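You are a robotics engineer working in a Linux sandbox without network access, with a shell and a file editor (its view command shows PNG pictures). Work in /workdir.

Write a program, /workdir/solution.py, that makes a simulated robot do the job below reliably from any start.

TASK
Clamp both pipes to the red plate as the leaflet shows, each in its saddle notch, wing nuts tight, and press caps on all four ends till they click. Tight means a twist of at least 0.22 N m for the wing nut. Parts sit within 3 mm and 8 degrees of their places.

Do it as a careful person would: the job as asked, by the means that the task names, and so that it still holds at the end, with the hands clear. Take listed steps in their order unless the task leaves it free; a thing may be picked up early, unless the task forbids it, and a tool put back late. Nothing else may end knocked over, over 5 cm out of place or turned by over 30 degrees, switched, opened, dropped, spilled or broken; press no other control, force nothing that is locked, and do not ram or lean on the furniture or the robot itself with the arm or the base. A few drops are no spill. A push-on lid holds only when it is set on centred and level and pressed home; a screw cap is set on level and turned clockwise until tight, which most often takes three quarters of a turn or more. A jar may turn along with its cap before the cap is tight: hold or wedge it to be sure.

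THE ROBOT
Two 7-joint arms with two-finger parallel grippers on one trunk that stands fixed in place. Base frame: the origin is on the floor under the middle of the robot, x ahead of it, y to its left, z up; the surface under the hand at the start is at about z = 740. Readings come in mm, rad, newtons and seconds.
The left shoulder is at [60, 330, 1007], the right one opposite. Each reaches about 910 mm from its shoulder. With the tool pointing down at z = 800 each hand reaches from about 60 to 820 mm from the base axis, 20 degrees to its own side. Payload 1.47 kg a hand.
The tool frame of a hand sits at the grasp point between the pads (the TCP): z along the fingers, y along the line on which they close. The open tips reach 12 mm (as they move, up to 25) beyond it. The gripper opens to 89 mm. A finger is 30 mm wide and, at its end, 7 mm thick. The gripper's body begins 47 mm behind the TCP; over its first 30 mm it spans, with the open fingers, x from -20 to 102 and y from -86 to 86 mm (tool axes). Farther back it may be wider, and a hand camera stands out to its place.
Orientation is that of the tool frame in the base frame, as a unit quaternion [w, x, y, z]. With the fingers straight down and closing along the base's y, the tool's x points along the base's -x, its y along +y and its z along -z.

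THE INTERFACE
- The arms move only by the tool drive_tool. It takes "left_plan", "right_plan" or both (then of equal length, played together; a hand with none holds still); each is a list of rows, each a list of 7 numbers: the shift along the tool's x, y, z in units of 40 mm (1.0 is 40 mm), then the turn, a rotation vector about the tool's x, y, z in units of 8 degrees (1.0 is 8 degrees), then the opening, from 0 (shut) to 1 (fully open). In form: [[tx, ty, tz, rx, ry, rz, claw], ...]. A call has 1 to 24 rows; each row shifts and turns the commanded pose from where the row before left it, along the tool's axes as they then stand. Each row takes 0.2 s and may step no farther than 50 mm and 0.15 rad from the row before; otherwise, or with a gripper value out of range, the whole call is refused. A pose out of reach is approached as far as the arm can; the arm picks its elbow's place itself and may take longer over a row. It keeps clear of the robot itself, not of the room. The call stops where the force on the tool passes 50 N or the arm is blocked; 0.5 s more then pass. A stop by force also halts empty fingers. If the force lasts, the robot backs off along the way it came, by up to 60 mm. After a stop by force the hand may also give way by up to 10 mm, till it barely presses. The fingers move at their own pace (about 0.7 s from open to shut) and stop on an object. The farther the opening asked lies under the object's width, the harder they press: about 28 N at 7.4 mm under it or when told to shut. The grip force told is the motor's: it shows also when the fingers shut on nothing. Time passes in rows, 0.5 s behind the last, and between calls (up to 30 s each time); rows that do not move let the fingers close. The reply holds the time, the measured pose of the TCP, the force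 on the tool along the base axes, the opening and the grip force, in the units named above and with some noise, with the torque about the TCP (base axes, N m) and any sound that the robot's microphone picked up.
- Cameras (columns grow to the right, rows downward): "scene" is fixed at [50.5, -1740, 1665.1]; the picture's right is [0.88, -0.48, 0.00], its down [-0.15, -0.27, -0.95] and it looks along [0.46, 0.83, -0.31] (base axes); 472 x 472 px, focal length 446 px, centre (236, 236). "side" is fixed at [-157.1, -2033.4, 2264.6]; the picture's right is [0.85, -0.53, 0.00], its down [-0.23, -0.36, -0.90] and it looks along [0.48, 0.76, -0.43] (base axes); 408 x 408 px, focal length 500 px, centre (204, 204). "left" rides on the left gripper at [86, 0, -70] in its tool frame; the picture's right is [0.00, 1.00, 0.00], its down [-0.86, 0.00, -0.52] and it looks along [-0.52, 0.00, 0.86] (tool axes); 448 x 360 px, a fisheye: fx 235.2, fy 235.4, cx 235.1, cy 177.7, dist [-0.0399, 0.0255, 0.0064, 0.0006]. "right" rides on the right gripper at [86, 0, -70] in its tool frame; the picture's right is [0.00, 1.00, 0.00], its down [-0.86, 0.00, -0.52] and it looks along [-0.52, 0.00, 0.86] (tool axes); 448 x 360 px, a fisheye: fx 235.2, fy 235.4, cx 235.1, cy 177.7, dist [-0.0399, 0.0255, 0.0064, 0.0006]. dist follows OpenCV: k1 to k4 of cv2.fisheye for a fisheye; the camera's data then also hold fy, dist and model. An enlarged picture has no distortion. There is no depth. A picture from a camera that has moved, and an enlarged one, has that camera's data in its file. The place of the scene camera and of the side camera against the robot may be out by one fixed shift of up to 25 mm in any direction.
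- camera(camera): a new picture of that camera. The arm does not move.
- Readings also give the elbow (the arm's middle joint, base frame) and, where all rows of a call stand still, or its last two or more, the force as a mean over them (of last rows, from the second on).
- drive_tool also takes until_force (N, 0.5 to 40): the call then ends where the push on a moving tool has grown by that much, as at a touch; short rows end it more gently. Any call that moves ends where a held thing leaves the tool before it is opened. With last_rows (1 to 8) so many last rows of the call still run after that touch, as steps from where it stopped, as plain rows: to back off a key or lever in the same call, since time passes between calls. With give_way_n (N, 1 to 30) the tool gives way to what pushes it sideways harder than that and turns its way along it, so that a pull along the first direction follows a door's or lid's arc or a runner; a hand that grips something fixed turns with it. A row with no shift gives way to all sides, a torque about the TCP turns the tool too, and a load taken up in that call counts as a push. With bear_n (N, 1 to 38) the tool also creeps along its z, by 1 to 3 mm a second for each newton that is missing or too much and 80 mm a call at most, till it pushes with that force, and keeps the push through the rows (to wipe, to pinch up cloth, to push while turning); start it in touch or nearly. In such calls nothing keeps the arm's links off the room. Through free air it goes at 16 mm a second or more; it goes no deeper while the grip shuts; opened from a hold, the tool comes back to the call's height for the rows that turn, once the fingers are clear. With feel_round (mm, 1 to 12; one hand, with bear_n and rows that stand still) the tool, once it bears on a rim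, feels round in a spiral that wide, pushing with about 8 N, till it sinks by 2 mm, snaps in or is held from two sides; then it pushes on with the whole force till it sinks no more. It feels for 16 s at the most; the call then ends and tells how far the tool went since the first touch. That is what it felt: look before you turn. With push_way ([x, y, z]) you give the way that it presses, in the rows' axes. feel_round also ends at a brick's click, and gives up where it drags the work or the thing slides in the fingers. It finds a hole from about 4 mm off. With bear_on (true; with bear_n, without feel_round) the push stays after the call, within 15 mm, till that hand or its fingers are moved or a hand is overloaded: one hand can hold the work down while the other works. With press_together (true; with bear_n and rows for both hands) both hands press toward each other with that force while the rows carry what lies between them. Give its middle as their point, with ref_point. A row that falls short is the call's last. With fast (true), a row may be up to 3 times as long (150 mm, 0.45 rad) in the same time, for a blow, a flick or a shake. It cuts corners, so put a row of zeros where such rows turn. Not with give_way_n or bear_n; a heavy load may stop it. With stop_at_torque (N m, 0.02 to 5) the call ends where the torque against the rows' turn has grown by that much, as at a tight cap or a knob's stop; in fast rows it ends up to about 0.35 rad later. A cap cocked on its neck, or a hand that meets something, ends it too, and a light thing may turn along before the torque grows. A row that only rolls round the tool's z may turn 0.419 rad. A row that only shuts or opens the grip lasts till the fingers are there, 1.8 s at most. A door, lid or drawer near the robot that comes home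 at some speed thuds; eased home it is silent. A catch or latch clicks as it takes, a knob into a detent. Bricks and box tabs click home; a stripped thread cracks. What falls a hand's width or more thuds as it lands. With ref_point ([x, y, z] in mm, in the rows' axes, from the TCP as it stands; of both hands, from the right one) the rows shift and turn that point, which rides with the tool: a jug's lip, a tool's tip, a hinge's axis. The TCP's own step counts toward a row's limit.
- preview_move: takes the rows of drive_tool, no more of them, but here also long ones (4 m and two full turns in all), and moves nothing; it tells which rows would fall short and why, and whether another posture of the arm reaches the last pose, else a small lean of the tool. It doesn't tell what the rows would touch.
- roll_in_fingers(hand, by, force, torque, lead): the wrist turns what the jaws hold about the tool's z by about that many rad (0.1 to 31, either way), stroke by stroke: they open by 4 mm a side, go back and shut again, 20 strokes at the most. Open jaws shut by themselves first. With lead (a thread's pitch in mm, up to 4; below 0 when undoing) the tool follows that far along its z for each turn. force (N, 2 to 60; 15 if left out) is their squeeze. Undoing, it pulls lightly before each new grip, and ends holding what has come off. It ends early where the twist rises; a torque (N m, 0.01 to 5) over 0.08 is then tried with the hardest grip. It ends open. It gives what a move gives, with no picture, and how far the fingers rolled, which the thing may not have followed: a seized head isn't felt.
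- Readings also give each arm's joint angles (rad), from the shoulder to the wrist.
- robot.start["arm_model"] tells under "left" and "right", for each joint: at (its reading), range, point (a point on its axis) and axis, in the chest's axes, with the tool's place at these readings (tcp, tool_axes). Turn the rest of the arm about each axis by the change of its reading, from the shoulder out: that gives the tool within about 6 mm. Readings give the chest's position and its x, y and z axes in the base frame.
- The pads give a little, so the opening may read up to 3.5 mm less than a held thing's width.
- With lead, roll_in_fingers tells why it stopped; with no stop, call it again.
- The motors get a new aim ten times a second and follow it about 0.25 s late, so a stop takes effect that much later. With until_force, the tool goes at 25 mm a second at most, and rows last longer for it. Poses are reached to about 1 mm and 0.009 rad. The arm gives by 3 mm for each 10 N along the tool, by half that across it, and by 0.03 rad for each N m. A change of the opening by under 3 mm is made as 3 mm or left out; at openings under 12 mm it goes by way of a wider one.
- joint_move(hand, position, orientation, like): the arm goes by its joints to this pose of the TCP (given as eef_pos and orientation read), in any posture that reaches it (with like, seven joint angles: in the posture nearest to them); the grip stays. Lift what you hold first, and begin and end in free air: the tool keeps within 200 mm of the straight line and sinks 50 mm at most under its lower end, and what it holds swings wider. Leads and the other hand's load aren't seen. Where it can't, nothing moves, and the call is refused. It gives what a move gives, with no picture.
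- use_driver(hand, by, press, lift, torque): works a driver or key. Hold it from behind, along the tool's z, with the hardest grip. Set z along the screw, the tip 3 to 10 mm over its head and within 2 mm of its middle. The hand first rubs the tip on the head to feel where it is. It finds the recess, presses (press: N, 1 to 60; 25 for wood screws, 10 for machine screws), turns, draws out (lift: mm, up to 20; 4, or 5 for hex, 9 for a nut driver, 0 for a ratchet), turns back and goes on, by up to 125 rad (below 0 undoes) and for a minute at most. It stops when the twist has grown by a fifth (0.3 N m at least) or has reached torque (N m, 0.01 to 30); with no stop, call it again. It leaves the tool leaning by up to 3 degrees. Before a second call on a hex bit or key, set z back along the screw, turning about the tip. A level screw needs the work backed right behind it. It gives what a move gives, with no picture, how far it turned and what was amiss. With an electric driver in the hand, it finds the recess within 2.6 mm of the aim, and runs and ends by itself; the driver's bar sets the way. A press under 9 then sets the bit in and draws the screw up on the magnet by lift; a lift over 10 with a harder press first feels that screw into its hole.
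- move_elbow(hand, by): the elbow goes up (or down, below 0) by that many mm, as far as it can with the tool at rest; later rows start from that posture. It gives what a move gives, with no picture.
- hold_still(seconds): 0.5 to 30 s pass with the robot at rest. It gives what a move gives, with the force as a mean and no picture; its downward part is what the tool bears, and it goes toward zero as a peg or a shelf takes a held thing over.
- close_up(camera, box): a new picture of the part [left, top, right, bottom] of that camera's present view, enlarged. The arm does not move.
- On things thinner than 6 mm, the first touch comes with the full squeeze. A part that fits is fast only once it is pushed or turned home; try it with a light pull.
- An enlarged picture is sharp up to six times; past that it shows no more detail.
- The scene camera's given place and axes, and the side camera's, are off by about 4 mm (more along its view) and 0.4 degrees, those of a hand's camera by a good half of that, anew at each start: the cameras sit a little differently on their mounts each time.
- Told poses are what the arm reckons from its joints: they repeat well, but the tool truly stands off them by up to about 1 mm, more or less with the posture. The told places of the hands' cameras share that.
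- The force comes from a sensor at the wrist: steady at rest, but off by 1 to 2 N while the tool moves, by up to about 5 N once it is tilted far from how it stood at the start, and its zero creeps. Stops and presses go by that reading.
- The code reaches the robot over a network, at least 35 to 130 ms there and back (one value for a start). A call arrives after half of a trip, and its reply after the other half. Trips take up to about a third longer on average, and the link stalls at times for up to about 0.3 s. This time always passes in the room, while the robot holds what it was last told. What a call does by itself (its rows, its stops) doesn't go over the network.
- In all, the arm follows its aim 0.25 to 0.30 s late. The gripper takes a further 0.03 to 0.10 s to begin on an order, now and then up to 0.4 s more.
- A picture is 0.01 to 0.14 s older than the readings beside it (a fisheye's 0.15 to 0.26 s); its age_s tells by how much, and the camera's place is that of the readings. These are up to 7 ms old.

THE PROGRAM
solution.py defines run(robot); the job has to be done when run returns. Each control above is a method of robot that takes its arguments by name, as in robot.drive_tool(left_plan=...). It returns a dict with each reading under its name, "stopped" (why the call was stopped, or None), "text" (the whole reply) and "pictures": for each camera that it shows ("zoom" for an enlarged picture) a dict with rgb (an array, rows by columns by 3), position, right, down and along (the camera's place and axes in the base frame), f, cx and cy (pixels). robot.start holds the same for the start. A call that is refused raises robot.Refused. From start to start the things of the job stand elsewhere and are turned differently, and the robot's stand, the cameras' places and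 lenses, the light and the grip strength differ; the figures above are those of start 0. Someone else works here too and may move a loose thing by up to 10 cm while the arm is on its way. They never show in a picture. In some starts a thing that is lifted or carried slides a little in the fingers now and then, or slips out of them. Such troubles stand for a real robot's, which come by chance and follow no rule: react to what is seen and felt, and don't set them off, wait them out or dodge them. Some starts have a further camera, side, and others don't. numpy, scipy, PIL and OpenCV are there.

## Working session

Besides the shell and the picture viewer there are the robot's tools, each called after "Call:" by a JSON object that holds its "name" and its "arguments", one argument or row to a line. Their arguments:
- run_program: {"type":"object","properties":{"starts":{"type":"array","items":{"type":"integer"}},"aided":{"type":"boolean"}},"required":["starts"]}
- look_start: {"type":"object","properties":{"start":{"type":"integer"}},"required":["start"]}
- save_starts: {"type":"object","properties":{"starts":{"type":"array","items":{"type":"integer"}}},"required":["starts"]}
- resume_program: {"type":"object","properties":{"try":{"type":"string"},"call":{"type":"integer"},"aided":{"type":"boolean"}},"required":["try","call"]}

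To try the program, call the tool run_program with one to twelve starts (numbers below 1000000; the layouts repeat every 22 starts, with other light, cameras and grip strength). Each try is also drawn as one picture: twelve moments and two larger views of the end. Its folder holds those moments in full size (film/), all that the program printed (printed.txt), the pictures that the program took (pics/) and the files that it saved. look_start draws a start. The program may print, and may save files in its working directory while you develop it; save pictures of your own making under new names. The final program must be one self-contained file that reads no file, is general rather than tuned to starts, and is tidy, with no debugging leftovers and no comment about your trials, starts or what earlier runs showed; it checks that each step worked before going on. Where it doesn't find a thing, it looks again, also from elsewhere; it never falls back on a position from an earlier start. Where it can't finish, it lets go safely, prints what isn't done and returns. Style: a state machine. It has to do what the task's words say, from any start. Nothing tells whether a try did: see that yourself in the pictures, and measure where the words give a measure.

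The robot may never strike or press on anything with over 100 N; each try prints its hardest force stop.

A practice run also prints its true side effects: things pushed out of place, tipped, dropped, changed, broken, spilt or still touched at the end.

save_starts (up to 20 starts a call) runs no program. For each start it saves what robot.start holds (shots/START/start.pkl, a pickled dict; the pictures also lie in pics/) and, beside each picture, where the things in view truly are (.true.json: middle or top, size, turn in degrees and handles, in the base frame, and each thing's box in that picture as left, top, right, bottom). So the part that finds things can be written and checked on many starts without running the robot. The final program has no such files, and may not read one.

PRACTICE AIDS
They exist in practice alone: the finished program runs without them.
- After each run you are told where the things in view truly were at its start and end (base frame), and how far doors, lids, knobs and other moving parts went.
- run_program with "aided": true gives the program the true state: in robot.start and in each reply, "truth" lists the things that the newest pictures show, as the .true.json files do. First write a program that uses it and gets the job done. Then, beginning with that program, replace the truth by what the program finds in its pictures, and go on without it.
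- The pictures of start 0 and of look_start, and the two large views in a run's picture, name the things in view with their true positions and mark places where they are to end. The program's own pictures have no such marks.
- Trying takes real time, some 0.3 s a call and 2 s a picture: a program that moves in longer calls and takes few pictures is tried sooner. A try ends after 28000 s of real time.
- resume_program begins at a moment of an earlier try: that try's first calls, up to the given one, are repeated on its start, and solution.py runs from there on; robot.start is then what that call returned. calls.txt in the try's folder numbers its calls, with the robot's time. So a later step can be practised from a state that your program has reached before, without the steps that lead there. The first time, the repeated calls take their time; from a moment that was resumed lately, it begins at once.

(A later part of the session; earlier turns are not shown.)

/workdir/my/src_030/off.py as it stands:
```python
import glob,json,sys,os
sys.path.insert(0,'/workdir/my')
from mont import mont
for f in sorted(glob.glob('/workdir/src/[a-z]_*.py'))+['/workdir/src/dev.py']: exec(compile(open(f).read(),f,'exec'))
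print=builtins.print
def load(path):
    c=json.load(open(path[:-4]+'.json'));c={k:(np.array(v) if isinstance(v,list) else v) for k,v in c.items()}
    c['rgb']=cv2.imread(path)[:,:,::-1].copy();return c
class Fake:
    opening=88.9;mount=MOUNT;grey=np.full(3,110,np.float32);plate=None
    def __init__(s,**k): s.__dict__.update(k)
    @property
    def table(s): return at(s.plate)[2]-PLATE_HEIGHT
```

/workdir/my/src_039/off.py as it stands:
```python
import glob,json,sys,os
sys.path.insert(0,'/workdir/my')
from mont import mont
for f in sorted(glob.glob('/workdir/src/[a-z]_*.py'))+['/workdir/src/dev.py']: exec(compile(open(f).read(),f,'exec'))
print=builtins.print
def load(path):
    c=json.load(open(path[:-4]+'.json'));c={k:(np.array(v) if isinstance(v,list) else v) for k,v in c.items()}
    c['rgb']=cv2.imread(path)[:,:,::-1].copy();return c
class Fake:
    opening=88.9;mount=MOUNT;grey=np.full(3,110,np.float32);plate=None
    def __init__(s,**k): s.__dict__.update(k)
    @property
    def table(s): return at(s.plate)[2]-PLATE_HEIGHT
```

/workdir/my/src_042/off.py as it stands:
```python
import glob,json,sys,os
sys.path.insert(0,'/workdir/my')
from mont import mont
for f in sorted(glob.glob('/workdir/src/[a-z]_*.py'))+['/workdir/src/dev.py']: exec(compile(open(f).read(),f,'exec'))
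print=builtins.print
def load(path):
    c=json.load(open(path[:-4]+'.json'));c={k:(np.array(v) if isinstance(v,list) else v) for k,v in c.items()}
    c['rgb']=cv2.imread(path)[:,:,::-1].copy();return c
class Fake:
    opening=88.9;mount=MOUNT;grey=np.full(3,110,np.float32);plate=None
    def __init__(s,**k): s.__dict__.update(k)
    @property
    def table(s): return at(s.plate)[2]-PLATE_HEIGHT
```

```bash
cd /workdir; for s in 205 206; do echo ==== $s; grep -A200 "DROP.*pipe" runs/046_start$s/log.txt | grep -v "joints\|short \[" | cut -c1-160 | head -75; done
```

```text
==== 205
DROP inner pipe right at [ 569. -197.  912.] 11/23
lay_pipe: the right arm was stopped: forced drop
[191 t37] recover 
[191 t37] lay_pipe 
    held inner pipe d [ 3.12 -1.68  4.53] r [0. 0. 0.] 0.21
    held inner pipe d [-1.62 -0.26  9.64] r [  2.13 -11.97  -0.08] 0.66
    seat -4.00
[197 t39] review 
    review lower saddle d [ 0.3   0.06 -0.38] r [-0.    0.    0.22] 0.86
    review lower saddle d [ 0.51 -0.44  0.05] r [-0.    0.   -0.21] 0.99
    inspect inner pipe True 0.99
[206 t70] take inner pipe [ 593. -305.  751.] tilt 1 [('r', 16, 14, 0.0)] > lay_pipe [490. -50. 783.] tilt 0
    again inner pipe d [ 0.19 -0.17  0.1 ] r [-0.   -0.    0.05] 0.88 0.94
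[211 t72] lay_pipe 
    held inner pipe d [-0.21  0.86 -0.32] r [-0. -0. -0.] 0.71
    seat 2.59
    check inner pipe d [-0.71  1.22  0.98] r [-0.   -0.   -0.36] 0.90
[221 t74] review 
    review lower saddle d [0.02 0.81 0.04] r [ 0.    0.   -0.29] 0.82
    review lower saddle d [ 0.14  0.46 -0.29] r [ 0.    0.   -0.25] 0.84
    review inner pipe d [-0.64  1.06  0.7 ] r [-0.   -0.   -0.26] 0.78
    inspect outer pipe True 0.93
[233 t106] take outer pipe [545. 233. 751.] tilt 1 [('l', 16, 14, 0.3), ('r', 16, 14, 6.8)] > lay_pipe [489. -49. 783.] tilt 0
    again outer pipe d [ 0.49 -0.39  0.68] r [-0.   -0.    0.15] 0.94 0.90
[244 t108] lay_pipe 
DROP outer pipe right at [531. -98. 851.] 18/25
lay_pipe: the left arm was stopped: forced drop
[248 t108] recover 
[260 t108] search 
    seek 3
[271 t108] survey 
    counts [0, 0, 0, 2, 2, 4, 2]
[297 t108] review 
    review lower saddle d [-0.16 -0.44 -0.13] r [-0.   -0.    0.13] 0.69
    review lower saddle d [ 0.52 -0.98 -0.14] r [-0.    0.   -0.02] 0.68
    review inner pipe d [-1.25 -2.26  1.07] r [-0.   -0.    0.95] 0.85
choose: no outer pipe was found
[304 t139] recover 
[309 t139] search 
    seek 3
[317 t139] survey 
    counts [0, 0, 0, 2, 2, 4, 2]
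[343 t139] review 
    review lower saddle d [-0.22 -0.48 -0.18] r [-0.    0.   -0.04] 0.68
    review lower saddle d [ 0.58 -1.01 -0.11] r [-0.    0.    0.09] 0.68
    review inner pipe d [-1.24 -2.26  1.21] r [-0.   -0.    0.91] 0.83
choose: no outer pipe was found
[351 t170] recover 
[356 t170] search 
    seek 3
[367 t170] survey 
    counts [0, 0, 0, 2, 2, 4, 2]
[393 t170] review 
    review lower saddle d [-0.58 -0.47 -0.22] r [ 0.    0.   -0.03] 0.68
    review lower saddle d [ 0.4  -0.8  -0.17] r [0.  0.  0.1] 0.68
    review inner pipe d [-1.57 -1.99  0.64] r [-0.   -0.    0.97] 0.72
choose: no outer pipe was found
[400 t201] recover 
[405 t201] search 
    seek 3
[413 t201] survey 
    counts [0, 0, 0, 2, 2, 4, 3]
[440 t201] review 
    review lower saddle d [-0.09 -0.4  -0.14] r [-0.   -0.    0.09] 0.69
    review lower saddle d [ 0.63 -0.97 -0.12] r [-0.    0.   -0.02] 0.69
    review inner pipe d [-1.24 -2.11  1.24] r [-0.   -0.    0.91] 0.87
choose: no outer pipe was found
[448 t232] recover 
[454 t232] search 
    seek 0
[465 t232] survey 
    counts [0, 0, 0, 2, 2, 4, 2]
[491 t232] review 
    review lower saddle d [-0.13 -0.28 -0.13] r [-0.   -0.    0.82] 0.70
    review lower saddle d [ 0.66 -1.02 -0.12] r [-0.    0.    0.08] 0.69
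==== 206
DROP inner pipe right at [475. -88. 957.] 25/27
lay_pipe: the right arm was stopped: forced drop
[197 t40] recover 
[197 t40] lay_pipe 
    held inner pipe d [-0. -0.  0.] r [ 0. -0.  0.] 0.00
    held inner pipe d [-0. -0.  0.] r [ 0. -0.  0.] 0.00
lay_pipe: the right arm was stopped: stopped in row 15 (right hand): the held thing left the tool; the commanded pose is now the measured one
[201 t42] recover 
[206 t42] search 
    seek 3
[215 t42] survey 
    counts [0, 1, 0, 2, 2, 4, 2]
[241 t42] review 
    review lower saddle d [0.7  0.8  0.05] r [0.   0.   0.34] 0.91
    review lower saddle d [-0.62  0.29 -0.28] r [0.   0.   8.96] 0.98
review: the lower saddle has to be mounted again
[248 t72] take lower saddle [ 509. -136.  769.] tilt 0 [('r', 67, 14, 3.5)] > slide [ 510. -136.  769.] tilt 0
    again lower saddle d [-0.13  0.61  1.32] r [ 0.   -0.    0.16] 0.91 1.00
[253 t74] slide 
    check lower saddle d [0.65 0.27 0.4 ] r [-0.    0.   -0.11] 1.00
[260 t75] review 
    review lower saddle d [0.96 0.83 0.08] r [0.   0.   0.31] 0.94
    review lower saddle d [0.82 0.24 0.01] r [-0.    0.   -0.09] 1.00
choose: no inner pipe was found
[264 t105] recover 
[269 t105] survey 
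    counts [0, 1, 0, 2, 2, 4, 3]
[296 t105] review 
    review lower saddle d [0.69 0.86 0.05] r [0.   0.   0.33] 0.92
    review lower saddle d [0.55 0.13 0.  ] r [-0.    0.   -0.14] 1.00
choose: no inner pipe was found
[300 t135] recover 
[305 t135] search 
    seek 0
[313 t135] survey 
    counts [0, 1, 0, 2, 2, 4, 2]
[339 t135] review 
    review lower saddle d [0.57 0.64 0.03] r [0.   0.   0.22] 0.93
    review lower saddle d [ 0.39 -0.16  0.03] r [-0.    0.   -0.12] 1.00
choose: no inner pipe was found
[346 t165] recover 
[351 t165] search 
    seek 5
[362 t165] survey 
    counts [0, 1, 0, 2, 2, 4, 2]
[388 t165] review 
    review lower saddle d [0.81 0.95 0.1 ] r [0.   0.   0.33] 0.93
    review lower saddle d [ 0.67  0.21 -0.  ] r [-0.    0.   -0.14] 1.00
choose: no inner pipe was found
[395 t195] recover 
[400 t195] search 
    seek 3
[408 t195] survey 
    counts [0, 1, 0, 2, 2, 4, 3]
[434 t195] review 
    review lower saddle d [0.42 0.91 0.04] r [0.  0.  0.3] 0.89
    review lower saddle d [ 0.46 -0.32  0.03] r [-0.    0.   -0.21] 1.00
choose: no inner pipe was found
[440 t225] recover 
[446 t225] search 
    seek 0
[457 t225] survey 
    counts [0, 1, 0, 2, 2, 4, 2]
[483 t225] review 
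    review lower saddle d [0.59 0.43 0.06] r [0.  0.  0.3] 0.94
    review lower saddle d [ 0.35 -0.32  0.04] r [-0.    0.   -0.14] 1.00
choose: no inner pipe was found
[490 t255] recover 
[495 t255] search 
    seek 6
[503 t255] survey 
    counts [0, 1, 0, 2, 2, 4, 2]
[529 t255] review 
    review lower saddle d [0.87 1.06 0.05] r [0.  0.  0.3] 0.87
    review lower saddle d [0.66 0.08 0.06] r [-0.   0.  -0.2] 1.00
```

```bash
cd /workdir; bash my/mk.sh; wc -l solution.py; ls runs | tail -30; cat my/mk.sh
```

```text
2334 solution.py
041_start217
041_start218
041_start219
042_start220
042_start221
042_start222
042_start223
042_start224
042_start225
042_start226
042_start227
042_start228
042_start229
042_start230
042_start231
043_start219
044_start217
045_start217
046_start200
046_start201
046_start202
046_start203
046_start204
046_start205
046_start206
046_start207
046_start208
046_start209
046_start210
046_start218
#!/bin/bash
# usage: mk.sh [experiment.py]  (no argument: the final program)
cd /workdir/src
if [ -z "$1" ]; then cat [a-z]_*.py | grep -v 'dev_note\|dev_trace' > ../solution.py; else cat [a-z]_*.py dev.py "$1" > ../solution.py; fi
python3 -c "import ast;ast.parse(open('/workdir/solution.py').read())"
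```

```bash
cd /workdir; ls runs/046_start205 runs/046_start205/pics | head -100; tail -60 runs/046_start205/log.txt | cut -c1-220
```

```text
runs/046_start205:
calls.txt
film
film.png
job0076.pkl
job0080.pkl
job0095.pkl
job0098.pkl
job0110.pkl
job0114.pkl
job0126.pkl
job0132.pkl
job0149.pkl
job0153.pkl
job0173.pkl
job0180.pkl
job0191.pkl
job0197.pkl
job0201.pkl
job0205.pkl
job0221.pkl
job0226.pkl
job0232.pkl
job0248.pkl
job0260.pkl
job0297.pkl
job0304.pkl
job0309.pkl
job0343.pkl
job0351.pkl
job0356.pkl
job0393.pkl
job0400.pkl
job0405.pkl
job0440.pkl
job0448.pkl
job0454.pkl
job0491.pkl
job0499.pkl
job0505.pkl
job0540.pkl
job0547.pkl
job0552.pkl
job0589.pkl
job0596.pkl
log.txt
pics
printed.txt
solution.py
tiles00.png
tiles01.png
tiles02.png
tiles03.png
tiles04.png
tiles05.png
tiles06.png
tiles07.png
tiles08.png
tiles09.png
tiles10.png
tiles11.png
tiles12.png
tiles13.png
tiles14.png
tiles15.png
tiles16.png

runs/046_start205/pics:
000_left.json
000_left.png
000_right.json
000_right.png
000_scene.json
000_scene.png
000_side.json
000_side.png
005_left.json
005_left.png
008_zoom.json
008_zoom.png
010_zoom.json
010_zoom.png
013_zoom.json
013_zoom.png
015_zoom.json
015_zoom.png
020_zoom.json
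020_zoom.png
023_zoom.json
023_zoom.png
035_right.json
035_right.png
038_zoom.json
038_zoom.png
040_zoom.json
040_zoom.png
043_zoom.json
043_zoom.png
045_zoom.json
045_zoom.png
[309 t139] search 
    seek 3
[317 t139] survey 
    counts [0, 0, 0, 2, 2, 4, 2]
[343 t139] review 
    review lower saddle d [-0.22 -0.48 -0.18] r [-0.    0.   -0.04] 0.68
    review lower saddle d [ 0.58 -1.01 -0.11] r [-0.    0.    0.09] 0.68
    review inner pipe d [-1.24 -2.26  1.21] r [-0.   -0.    0.91] 0.83
choose: no outer pipe was found
[351 t170] recover 
[356 t170] search 
    seek 3
[367 t170] survey 
    counts [0, 0, 0, 2, 2, 4, 2]
[393 t170] review 
    review lower saddle d [-0.58 -0.47 -0.22] r [ 0.    0.   -0.03] 0.68
    review lower saddle d [ 0.4  -0.8  -0.17] r [0.  0.  0.1] 0.68
    review inner pipe d [-1.57 -1.99  0.64] r [-0.   -0.    0.97] 0.72
choose: no outer pipe was found
[400 t201] recover 
[405 t201] search 
    seek 3
[413 t201] survey 
    counts [0, 0, 0, 2, 2, 4, 3]
[440 t201] review 
    review lower saddle d [-0.09 -0.4  -0.14] r [-0.   -0.    0.09] 0.69
    review lower saddle d [ 0.63 -0.97 -0.12] r [-0.    0.   -0.02] 0.69
    review inner pipe d [-1.24 -2.11  1.24] r [-0.   -0.    0.91] 0.87
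choose: no outer pipe was found
[448 t232] recover 
[454 t232] search 
    seek 0
[465 t232] survey 
    counts [0, 0, 0, 2, 2, 4, 2]
[491 t232] review 
    review lower saddle d [-0.13 -0.28 -0.13] r [-0.   -0.    0.82] 0.70
    review lower saddle d [ 0.66 -1.02 -0.12] r [-0.    0.    0.08] 0.69
    review inner pipe d [-1.18 -2.32  1.36] r [-0.   -0.    0.94] 0.87
choose: no outer pipe was found
[499 t263] recover 
[505 t263] search 
    seek 3
[513 t263] survey 
    counts [0, 0, 0, 2, 2, 4, 2]
[540 t263] review 
    review lower saddle d [-0.22 -0.87 -0.31] r [-0.    0.    0.02] 0.69
    review lower saddle d [ 0.58 -0.63 -0.21] r [0.   0.   0.18] 0.68
    review inner pipe d [-1.29 -1.88  0.62] r [-0.   -0.    1.02] 0.75
choose: no outer pipe was found
[547 t294] recover 
[552 t294] search 
    seek 3
[563 t294] survey 
    counts [0, 0, 0, 2, 2, 4, 2]
[589 t294] review 
    review lower saddle d [-0.18 -0.25 -0.15] r [-0.    0.    0.11] 0.69
    review lower saddle d [ 0.61 -1.11 -0.1 ] r [-0.    0.    0.09] 0.68
    review inner pipe d [-1.23 -2.22  1.28] r [-0.   -0.    0.96] 0.87
choose: no outer pipe was found
STOP 596 recover steps left 11 skipped 0
```

View /workdir/runs/046_start205/film.png

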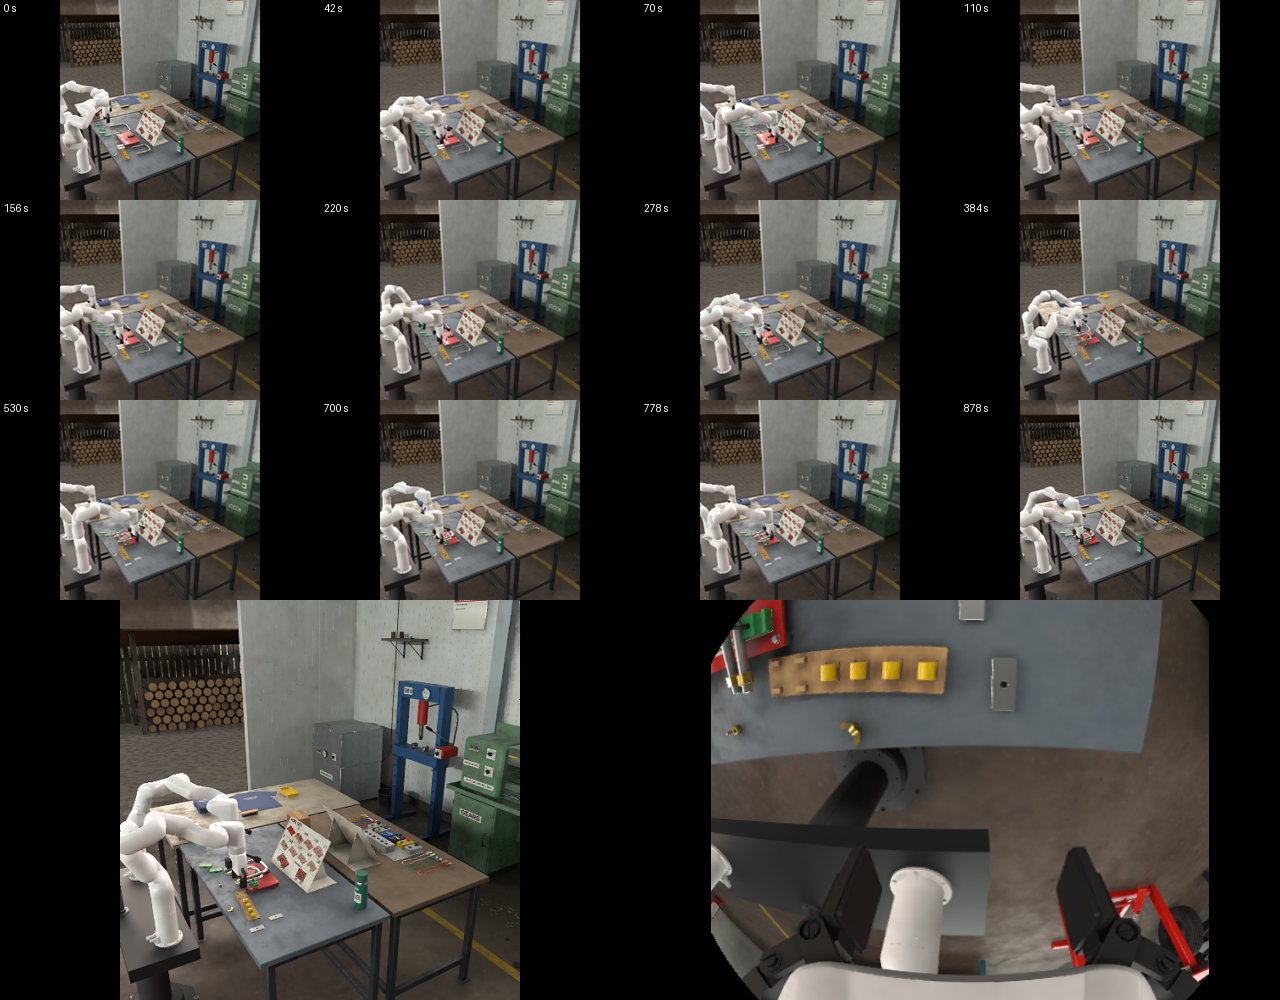

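View /workdir/runs/046_start206/film.png

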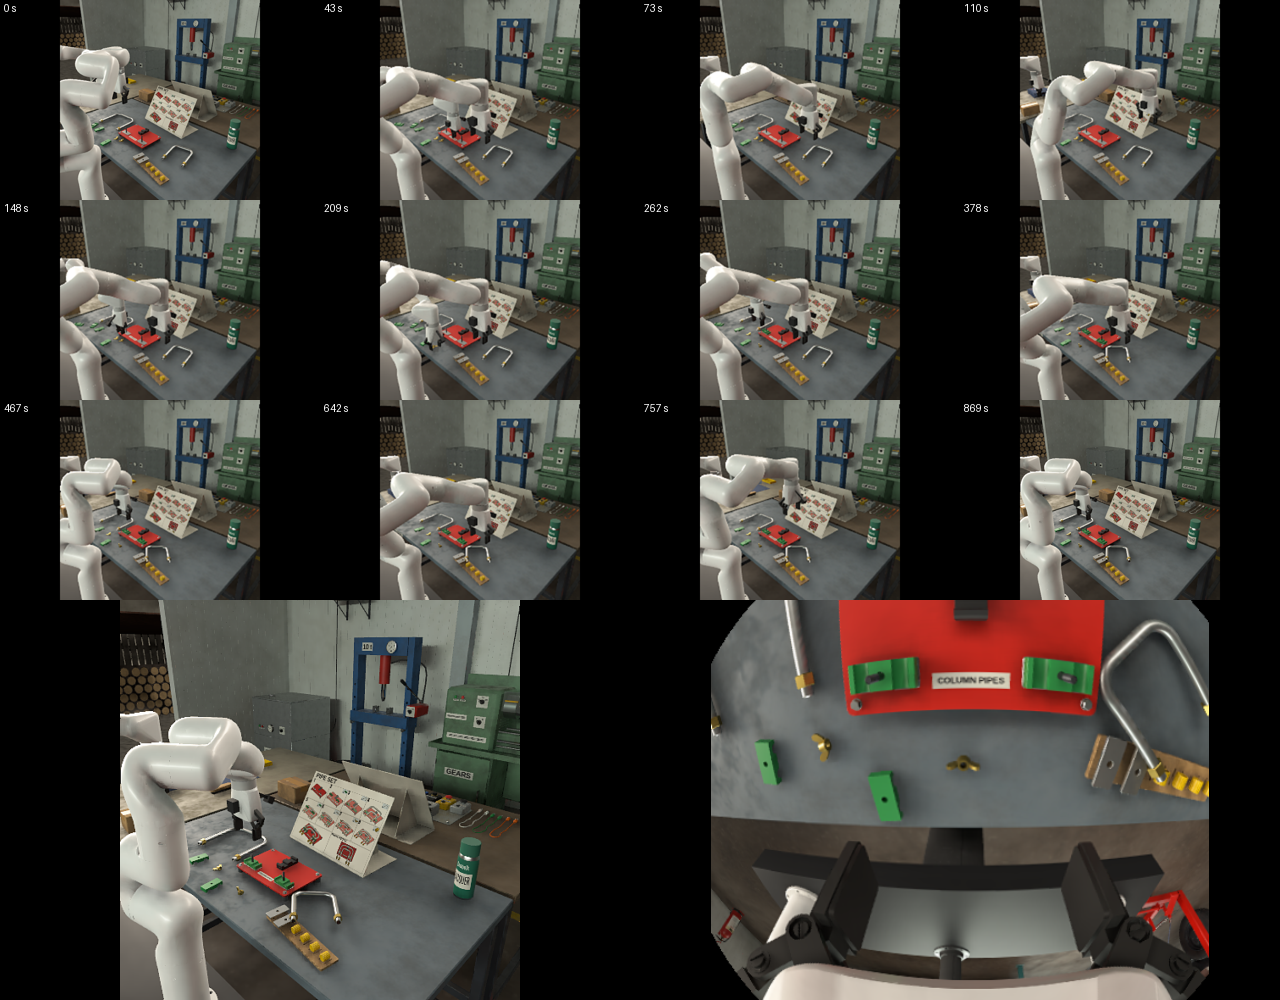

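```bash
cd /workdir/src; grep -n "^class \|^def \|    def " d_kinds.py | head -120; sed -n '/^class Pipe/,/^class Cap/p' d_kinds.py | head -260
```

```text
10:def patches(plan, mask, area):
23:def bearing(vector):
27:def unit(vector):
31:def distinct(items, alike):
40:class Kind:
54:    def __init__(self):
60:    def radius(self):
63:    def middle(self, pose):
66:    def underside(self, pose):
69:    def ground(self, view, point):
77:    def spot(self, plan):
87:    def variants(self, pose):
91:    def seek(self, views, near, known, close):
100:    def measure(self, views, guess):
106:    def right_colour(self, view, pose):
110:    def righted(self, pose):
114:    def settled(self, pose):
121:    def seats(self, place):
125:    def sits(self, pose, place, leeway=(3, 3, 4)):
131:    def drags(self, pose):
141:    def clasps(self, pose):
158:class Saddle(Kind):
164:    def __init__(self, name, notches_up):
169:    def stripes(self, view, pose):
176:    def spot(self, plan):
180:    def grips(self, pose):
187:class Nut(Kind):
199:    def variants(self, pose):
205:    def grips(self, pose):
225:    def drags(self, pose):
228:    def flats(self, depth):
231:    def seats(self, place):
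235:class Cap(Kind):
246:    def spot(self, plan):
250:    def right_way_round(self, view, pose):
258:    def righted(self, pose):
261:    def grips(self, pose):
264:    def seats(self, place):
268:class Cover(Kind):
278:    def __init__(self):
283:    def spot(self, plan):
300:    def edged(self, view, pose):
309:    def mottled(self, view, pose):
314:    def right_colour(self, view, pose):
319:    def righted(self, pose):
322:    def grips(self, pose):
327:class Pipe(Kind):
331:    def __init__(self, name, half_span, depth, bend, holds):
341:    def hexagons(self, pose):
344:    def pairs(self, brass):
349:    def spot(self, plan):
357:    def shiny(self, view, pose, side):
366:    def gleam(self, views, pose):
378:    def sloped(self, views, pose, slopes):
382:    def seek(self, views, near, known, close):
401:    def measure(self, views, guess):
406:    def drags(self, pose):
409:    def grips(self, pose):
413:    def seats(self, place):
425:class Part:
428:    def __init__(self, kind, pose, score=1.0, distance=0.0, view=None):
433:    def cloud(self):
437:    def middle(self):
441:    def doubtful(self):
444:    def seen_by(self, arm):
class Pipe(Kind):
    spacing = 2000.0
    view_height, view_ahead = 270.0, 70.0

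    def __init__(self, name, half_span, depth, bend, holds):
        self.name, self.half_span, self.depth, self.holds = name, half_span, depth, holds
        self.shapes = pipe_shapes(half_span, depth, bend)
        super().__init__()
        self.marks = self.shapes[:1]
        self.telling = block((-10, 70), (-half_span - 16, half_span + 16), (0,))
        path = np.array(pipe_path(half_span, depth, bend)) * (1, 1, 0)
        run = np.r_[0, np.cumsum(np.linalg.norm(np.diff(path, axis=0), axis=1))]
        self.line = np.transpose([np.interp(np.arange(35, run[-1] - 35, 8), run, column) for column in path.T])

    def hexagons(self, pose):
        return carry(pose, [(0, self.half_span, 0), (0, -self.half_span, 0)])

    def pairs(self, brass):
        """The poses that put the pipe's hexagons on two of the points."""
        return [shift(*(a + b) / 2) @ turn(z=bearing(b - a) - np.pi / 2) @ turn(x=np.arcsin(unit(b - a)[2]))
                for a, b in itertools.permutations(brass, 2) if abs(norm(b - a) - 2 * self.half_span) < 7]

    def spot(self, plan):
        """A pipe is a pair of brass hexagons, the right way apart, with a shiny leg behind each."""
        view = plan.view
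        brass = [along_sight(view, point, view.arm.table + 13) for point in patches(plan, plan.mask('yellow'), 450)]
        poses = [raised(pose, -2) @ turn(y=3 / self.depth) for pose in self.pairs(brass)]
        found = [(min(self.shiny(view, pose, side) for side in (-1, 1)), pose) for pose in poses]
        return [(score, pose) for score, pose in found if score > self.least_score]

    def shiny(self, view, pose, side):
        """The share of a leg that shows brighter than what lies beside it."""
        across = np.arange(-16, 17, 2.0)
        points = carry(pose, [(x, side * self.half_span + y, 0) for x in np.linspace(15, 100, 10) for y in across])
        shade = sample(view.layer('steel'), view.project(points)).reshape(10, -1)
        seen = view.shows(points).reshape(10, -1).all(axis=1)
        shines = shade[:, 3:-3].max(axis=1) > 1.25 * np.maximum(shade[:, 0], shade[:, -1])
        return shines[seen].sum() / max(seen.sum(), 4)

    def gleam(self, views, pose):
        """How much brighter the tube's upper side shows than what lies beside it, from -1 to 1."""
        line, scores = carry(raised(pose, 4), self.line), []
        for view in views:
            across = np.array([unit(way) for way in np.cross(np.gradient(line, axis=0), line - at(view.pose))])
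            points = np.vstack([line + offset * across for offset in np.linspace(-13, 13, 14)])
            shade = np.log(sample(view.layer('steel'), view.project(points)) + 0.05).reshape(14, -1)
            seen = view.shows(points).reshape(14, -1).all(axis=0)
            rise = shade[4:-4].mean(axis=0) - np.maximum(shade[:2].mean(axis=0), shade[-2:].mean(axis=0))
            scores.append(np.tanh(rise[seen] / 0.6).sum() / max(seen.sum(), 15))
        return np.mean(scores)

    def sloped(self, views, pose, slopes):
        """The pose, swung about the hexagons by that one of the slopes at which the tube shows best."""
        return max((pose @ turn(y=slope * DEG) for slope in slopes), key=lambda pose: self.gleam(views, pose))

    def seek(self, views, near, known, close):
        """The hexagons are found in space first, and then the slope of the legs."""
        table, others, brass = views[0].arm.table, cKDTree(known), []
        masks = [cv2.GaussianBlur(view.mask('yellow'), (0, 0), 6 * view.focal[0] / norm(at(view.pose) - near))
                 for view in views]
        for view in views:
            plan = Plan(view, table + 35, near[:2] - 260, near[:2] + 260, 1.5)
            for point in patches(plan, plan.mask('yellow'), 400):
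                sight = along_sight(view, point, table + np.arange(8, 100.0)[:, None])
                votes = np.mean([sample(mask, other.project(sight)) for other, mask in zip(views, masks)], axis=0)
                brass.append((votes.max(), sight[votes.argmax()]))
        brass = [point for votes, point in sorted(brass, key=lambda entry: -entry[0])
                 if votes > 0.4 and others.query(point)[0] > 12]
        poses = [self.sloped(views, pose, range(-42, 43, 3))
                 for pose in self.pairs(list(distinct(brass, lambda a, b: norm(a - b) < 12)))]
        found = sorted(((self.gleam(views, pose), pose) for pose in poses), key=lambda entry: -entry[0])
        dev_note('seek', len(brass), *[float(score) for score, _ in found[:3]])
        return [pose for score, pose in found if score > 0.15]

    def measure(self, views, guess):
        pose, support = fit(self.marks, views, guess, (5, 5, 5, 0.05, 0.05, 0.05))
        pose = self.sloped(views, pose, np.arange(-8, 8.1, 0.5))
        return pose, min(support, self.gleam(views, pose) + 0.15)

    def drags(self, pose):
        return []

    def grips(self, pose):
        return [grasp((x, side * self.half_span, 0), np.pi, 16, 7, lean=lean * DEG, cost=cost)
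                for side in (1, -1) for cost, x in enumerate(self.holds) for lean in (0, 15, 30)]

    def seats(self, place):
        return [place]


UPRIGHT = 35 * DEG      # tilted less, a part falls back onto its foot
LOWER, UPPER = Saddle('lower saddle', True), Saddle('upper saddle', False)
INNER, OUTER = Pipe('inner pipe', 65, 140, 30, (36,)), Pipe('outer pipe', 105, 180.6, 48, (110, 32))
COVER, NUT, CAP = Cover(), Nut(), Cap()
PIPES = (INNER, OUTER)
KINDS = (INNER, OUTER, LOWER, UPPER, COVER, CAP, NUT)


class Part:
    """A part in a pose, spotted with that score from that far away; view is the close picture that it was measured in."""

    def __init__(self, kind, pose, score=1.0, distance=0.0, view=None):
        self.kind, self.pose, self.score, self.distance, self.view = kind, pose, score, distance, view
        self.step = None        # the step that has mounted it

    @property
    def cloud(self):
        return carry(self.pose, self.kind.cloud)

    @property
    def middle(self):
        return self.kind.middle(self.pose)

    @property
    def doubtful(self):
        return self.score < self.kind.least_score + 0.15

    def seen_by(self, arm):
        return self.view is not None and self.view.arm is arm


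# A kind of part and its place on the plate.
Step = namedtuple('Step', 'kind place')

PIPE_PLACE = shift(-117.5, 0, 17)
CAP_ON_TOP = 21.35      # how far above a hexagon's middle that of a cap lies when it rests on it
CAP_HOME = -18.7        # from the middle of a hexagon to that of its cap
CLEAR_THE_WAY = Step(None, None)
STEPS = ([Step(LOWER, raised(stud, PAD_TOP)) for stud in STUDS]
         + [Step(INNER, PIPE_PLACE), Step(OUTER, PIPE_PLACE)]
         + [Step(UPPER, raised(stud, STACK_TOP - COVER_HEIGHT - SADDLE_HEIGHT)) for stud in STUDS]
         + [Step(COVER, raised(stud, STACK_TOP - COVER_HEIGHT)) for stud in STUDS]
         + [Step(NUT, raised(stud, STACK_TOP)) for stud in STUDS]
         + [Step(CAP, PIPE_PLACE @ shift(CAP_HOME, y)) for y in (105, 65, -65, -105)])
FINISHED_CLOUD = np.vstack([carry(step.place, step.kind.cloud) for step in STEPS])
```

```bash
cd /workdir/src; cat t10.py t11.py; cat x16.py
```

```text
exec(open('off.py').read())
import re
def pictures(run):
    calls=[int(l.split()[0]) for l in open(f'/workdir/runs/{run}/calls.txt') if 'close_up' in l or 'camera' in l]
    pics=sorted(p for p in glob.glob(f'/workdir/runs/{run}/pics/*.png') if not os.path.basename(p).startswith('000'))
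    pics.sort(key=lambda p:int(os.path.basename(p).split('_')[0]))
    return dict(zip(calls,pics))
def triples(run):
    """(call, job, arm, views) for each circle in a pipe search"""
    P=pictures(run); out=[]
    pk=sorted(glob.glob(f'/workdir/runs/{run}/job*.pkl')); nums=[int(p[-8:-4]) for p in pk]
    for p,n,m in zip(pk,nums,nums[1:]+[99999]):
        job,st=restore(p,None)
        if st!='search' or job.sought not in PIPES: continue
        tr=job.traces[job.sought]; near=np.r_[tr[-1][:2],job.bench.table+30]; arm=job.bench.nearest_arm(near)
        zs=[c for c in sorted(P) if n<c<=m]
        zz=[]
        for c in zs:
            if 'zoom' in P[c]: zz.append(c)
            elif zz: break
        for k in range(0,len(zz)-2,3):
            out.append((zz[k],job,arm,near,[View(load(P[c]),arm) for c in zz[k:k+3]]))
    return out
if __name__=='__main__' and len(sys.argv)>1:
    for run in sys.argv[1:]:
        for c,job,arm,near,views in triples(run): print(run,c,job.sought.name,arm.name,[round(v.focal[0]) for v in views],[at(v.pose).round() for v in views])
exec(open('t10.py').read().split("if __name__")[0])
import pickle as pk
from multiprocessing import Pool
CASES=[('041_start210',210),('041_start210',319),('041_start211',220),('041_start213',311),('041_start213',372),('041_start214',258),('041_start215',301),('041_start215',350),('041_start217',288),('041_start217',354),('041_start218',274),('041_start218',386),('041_start219',267)]
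def one(case):
    run,call=case
    c,job,arm,near,views=[t for t in triples(run) if t[0]==call][0]
    kind=job.sought; known=job.bench.lookalike_edges('yellow')
    mid=np.mean([carry(v.pose,(0,0,1)) for v in views],axis=0)
    eye=at(views[1].pose); d=carry(views[1].tool@MOUNT,(0,0,np.clip(2.3*(kind.radius+25),215,420)))
    QUIET[0]=True
    poses=list(itertools.islice(distinct(kind.seek(views,d,known,True),lambda a,b:gap(a,b)[0]<8 and gap(a,b)[1]<25*DEG),4))
    t0=time.time()
    fits=sorted([kind.measure(views,p) for p in poses],key=lambda e:-e[1])
    pose=fits[0][0]
    ims=[]
    for v in views:
        TILES.clear(); tile(v,[(s,inv(v.pose)@pose) for s in kind.shapes],f'{run[-3:]} {call} {fits[0][1]:.2f}'); ims.append(cv2.resize(TILES[0],(448,448)))
    return f'{run} {call} {kind.name} '+' '.join(f'{s:.2f}' for _,s in fits)+f' | {show(pose)} hex '+' '.join(f'{agreement(kind.marks,v,pose,1):.2f}' for v in views)+' steel '+' '.join(f'{agreement(kind.shapes[1:],v,pose,1):.2f}' for v in views)+f' {time.time()-t0:.1f}s',np.hstack(ims)
if __name__=='__main__':
    with Pool(8) as p: R=p.map(one,CASES)
    for t,_ in R: print(t)
    sel=[int(a) for a in sys.argv[1:]] or [0,6,8,10]
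    cv2.imwrite('/workdir/my/a.png',np.vstack([R[i][1] for i in sel]))
JOB, RNG, DONE = [None], [None], set()
_travel = Bench.travel
_follow = Arm.follow
ARMED = [False]
def travel(self, arm, goal, load=None, opening=None):
    job = JOB[0]
    if load is not None and len(job.steps) not in DONE:
        DONE.add(len(job.steps)); ARMED[0] = RNG[0].random() < P_DROP[job.part.kind.name]
    try: return _travel(self, arm, goal, load, opening)
    finally: ARMED[0] = False
def follow(self, poses, **o):
    if not ARMED[0]: return _follow(self, poses, **o)
    ARMED[0] = False
    k = int(RNG[0].integers(2, max(3, len(poses) - 1)))
    if not _follow(self, poses[:k + 1], **o): return False
    arm = self.partner if self.partner and RNG[0].random() < 0.5 else self
    claw, partner, self.partner = arm.claw, self.partner, None
    print('DROP', JOB[0].part.kind.name, arm.name, 'at', at(arm.aim).round(), f'{k}/{len(poses)}')
    arm.grip(arm.opening + 8); arm.rest(); arm.claw = claw; arm.follow([arm.aim] * 3); self.partner = partner
    self.reply = dict(self.reply, stopped='forced drop')
    return False
Bench.travel, Arm.follow = travel, follow
P_DROP = {'lower saddle': 0.15, 'upper saddle': 0.15, 'inner pipe': 0.9, 'outer pipe': 0.9, 'cover plate': 0.0, 'wing nut': 0.0, 'cap': 0.0}
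def summary():
    open('log.txt', 'w').write('\n'.join(LOG) + '\n')
    builtins.print(' | '.join(l[:22] for l in LOG if l[:4] in ('DROP', 'EXC ', 'Not ')), LOG[-1][:100])
@guarded
def run(robot):
    RNG[0] = np.random.default_rng(int(robot.start['pictures']['left']['rgb'].sum()) + SALT)
    JOB[0] = job = Job(robot)
    drive(robot, job, stop=lambda job, state: job.troubles >= 8 or len(job.steps) <= 8 and not job.shaken)
SALT = 0
```

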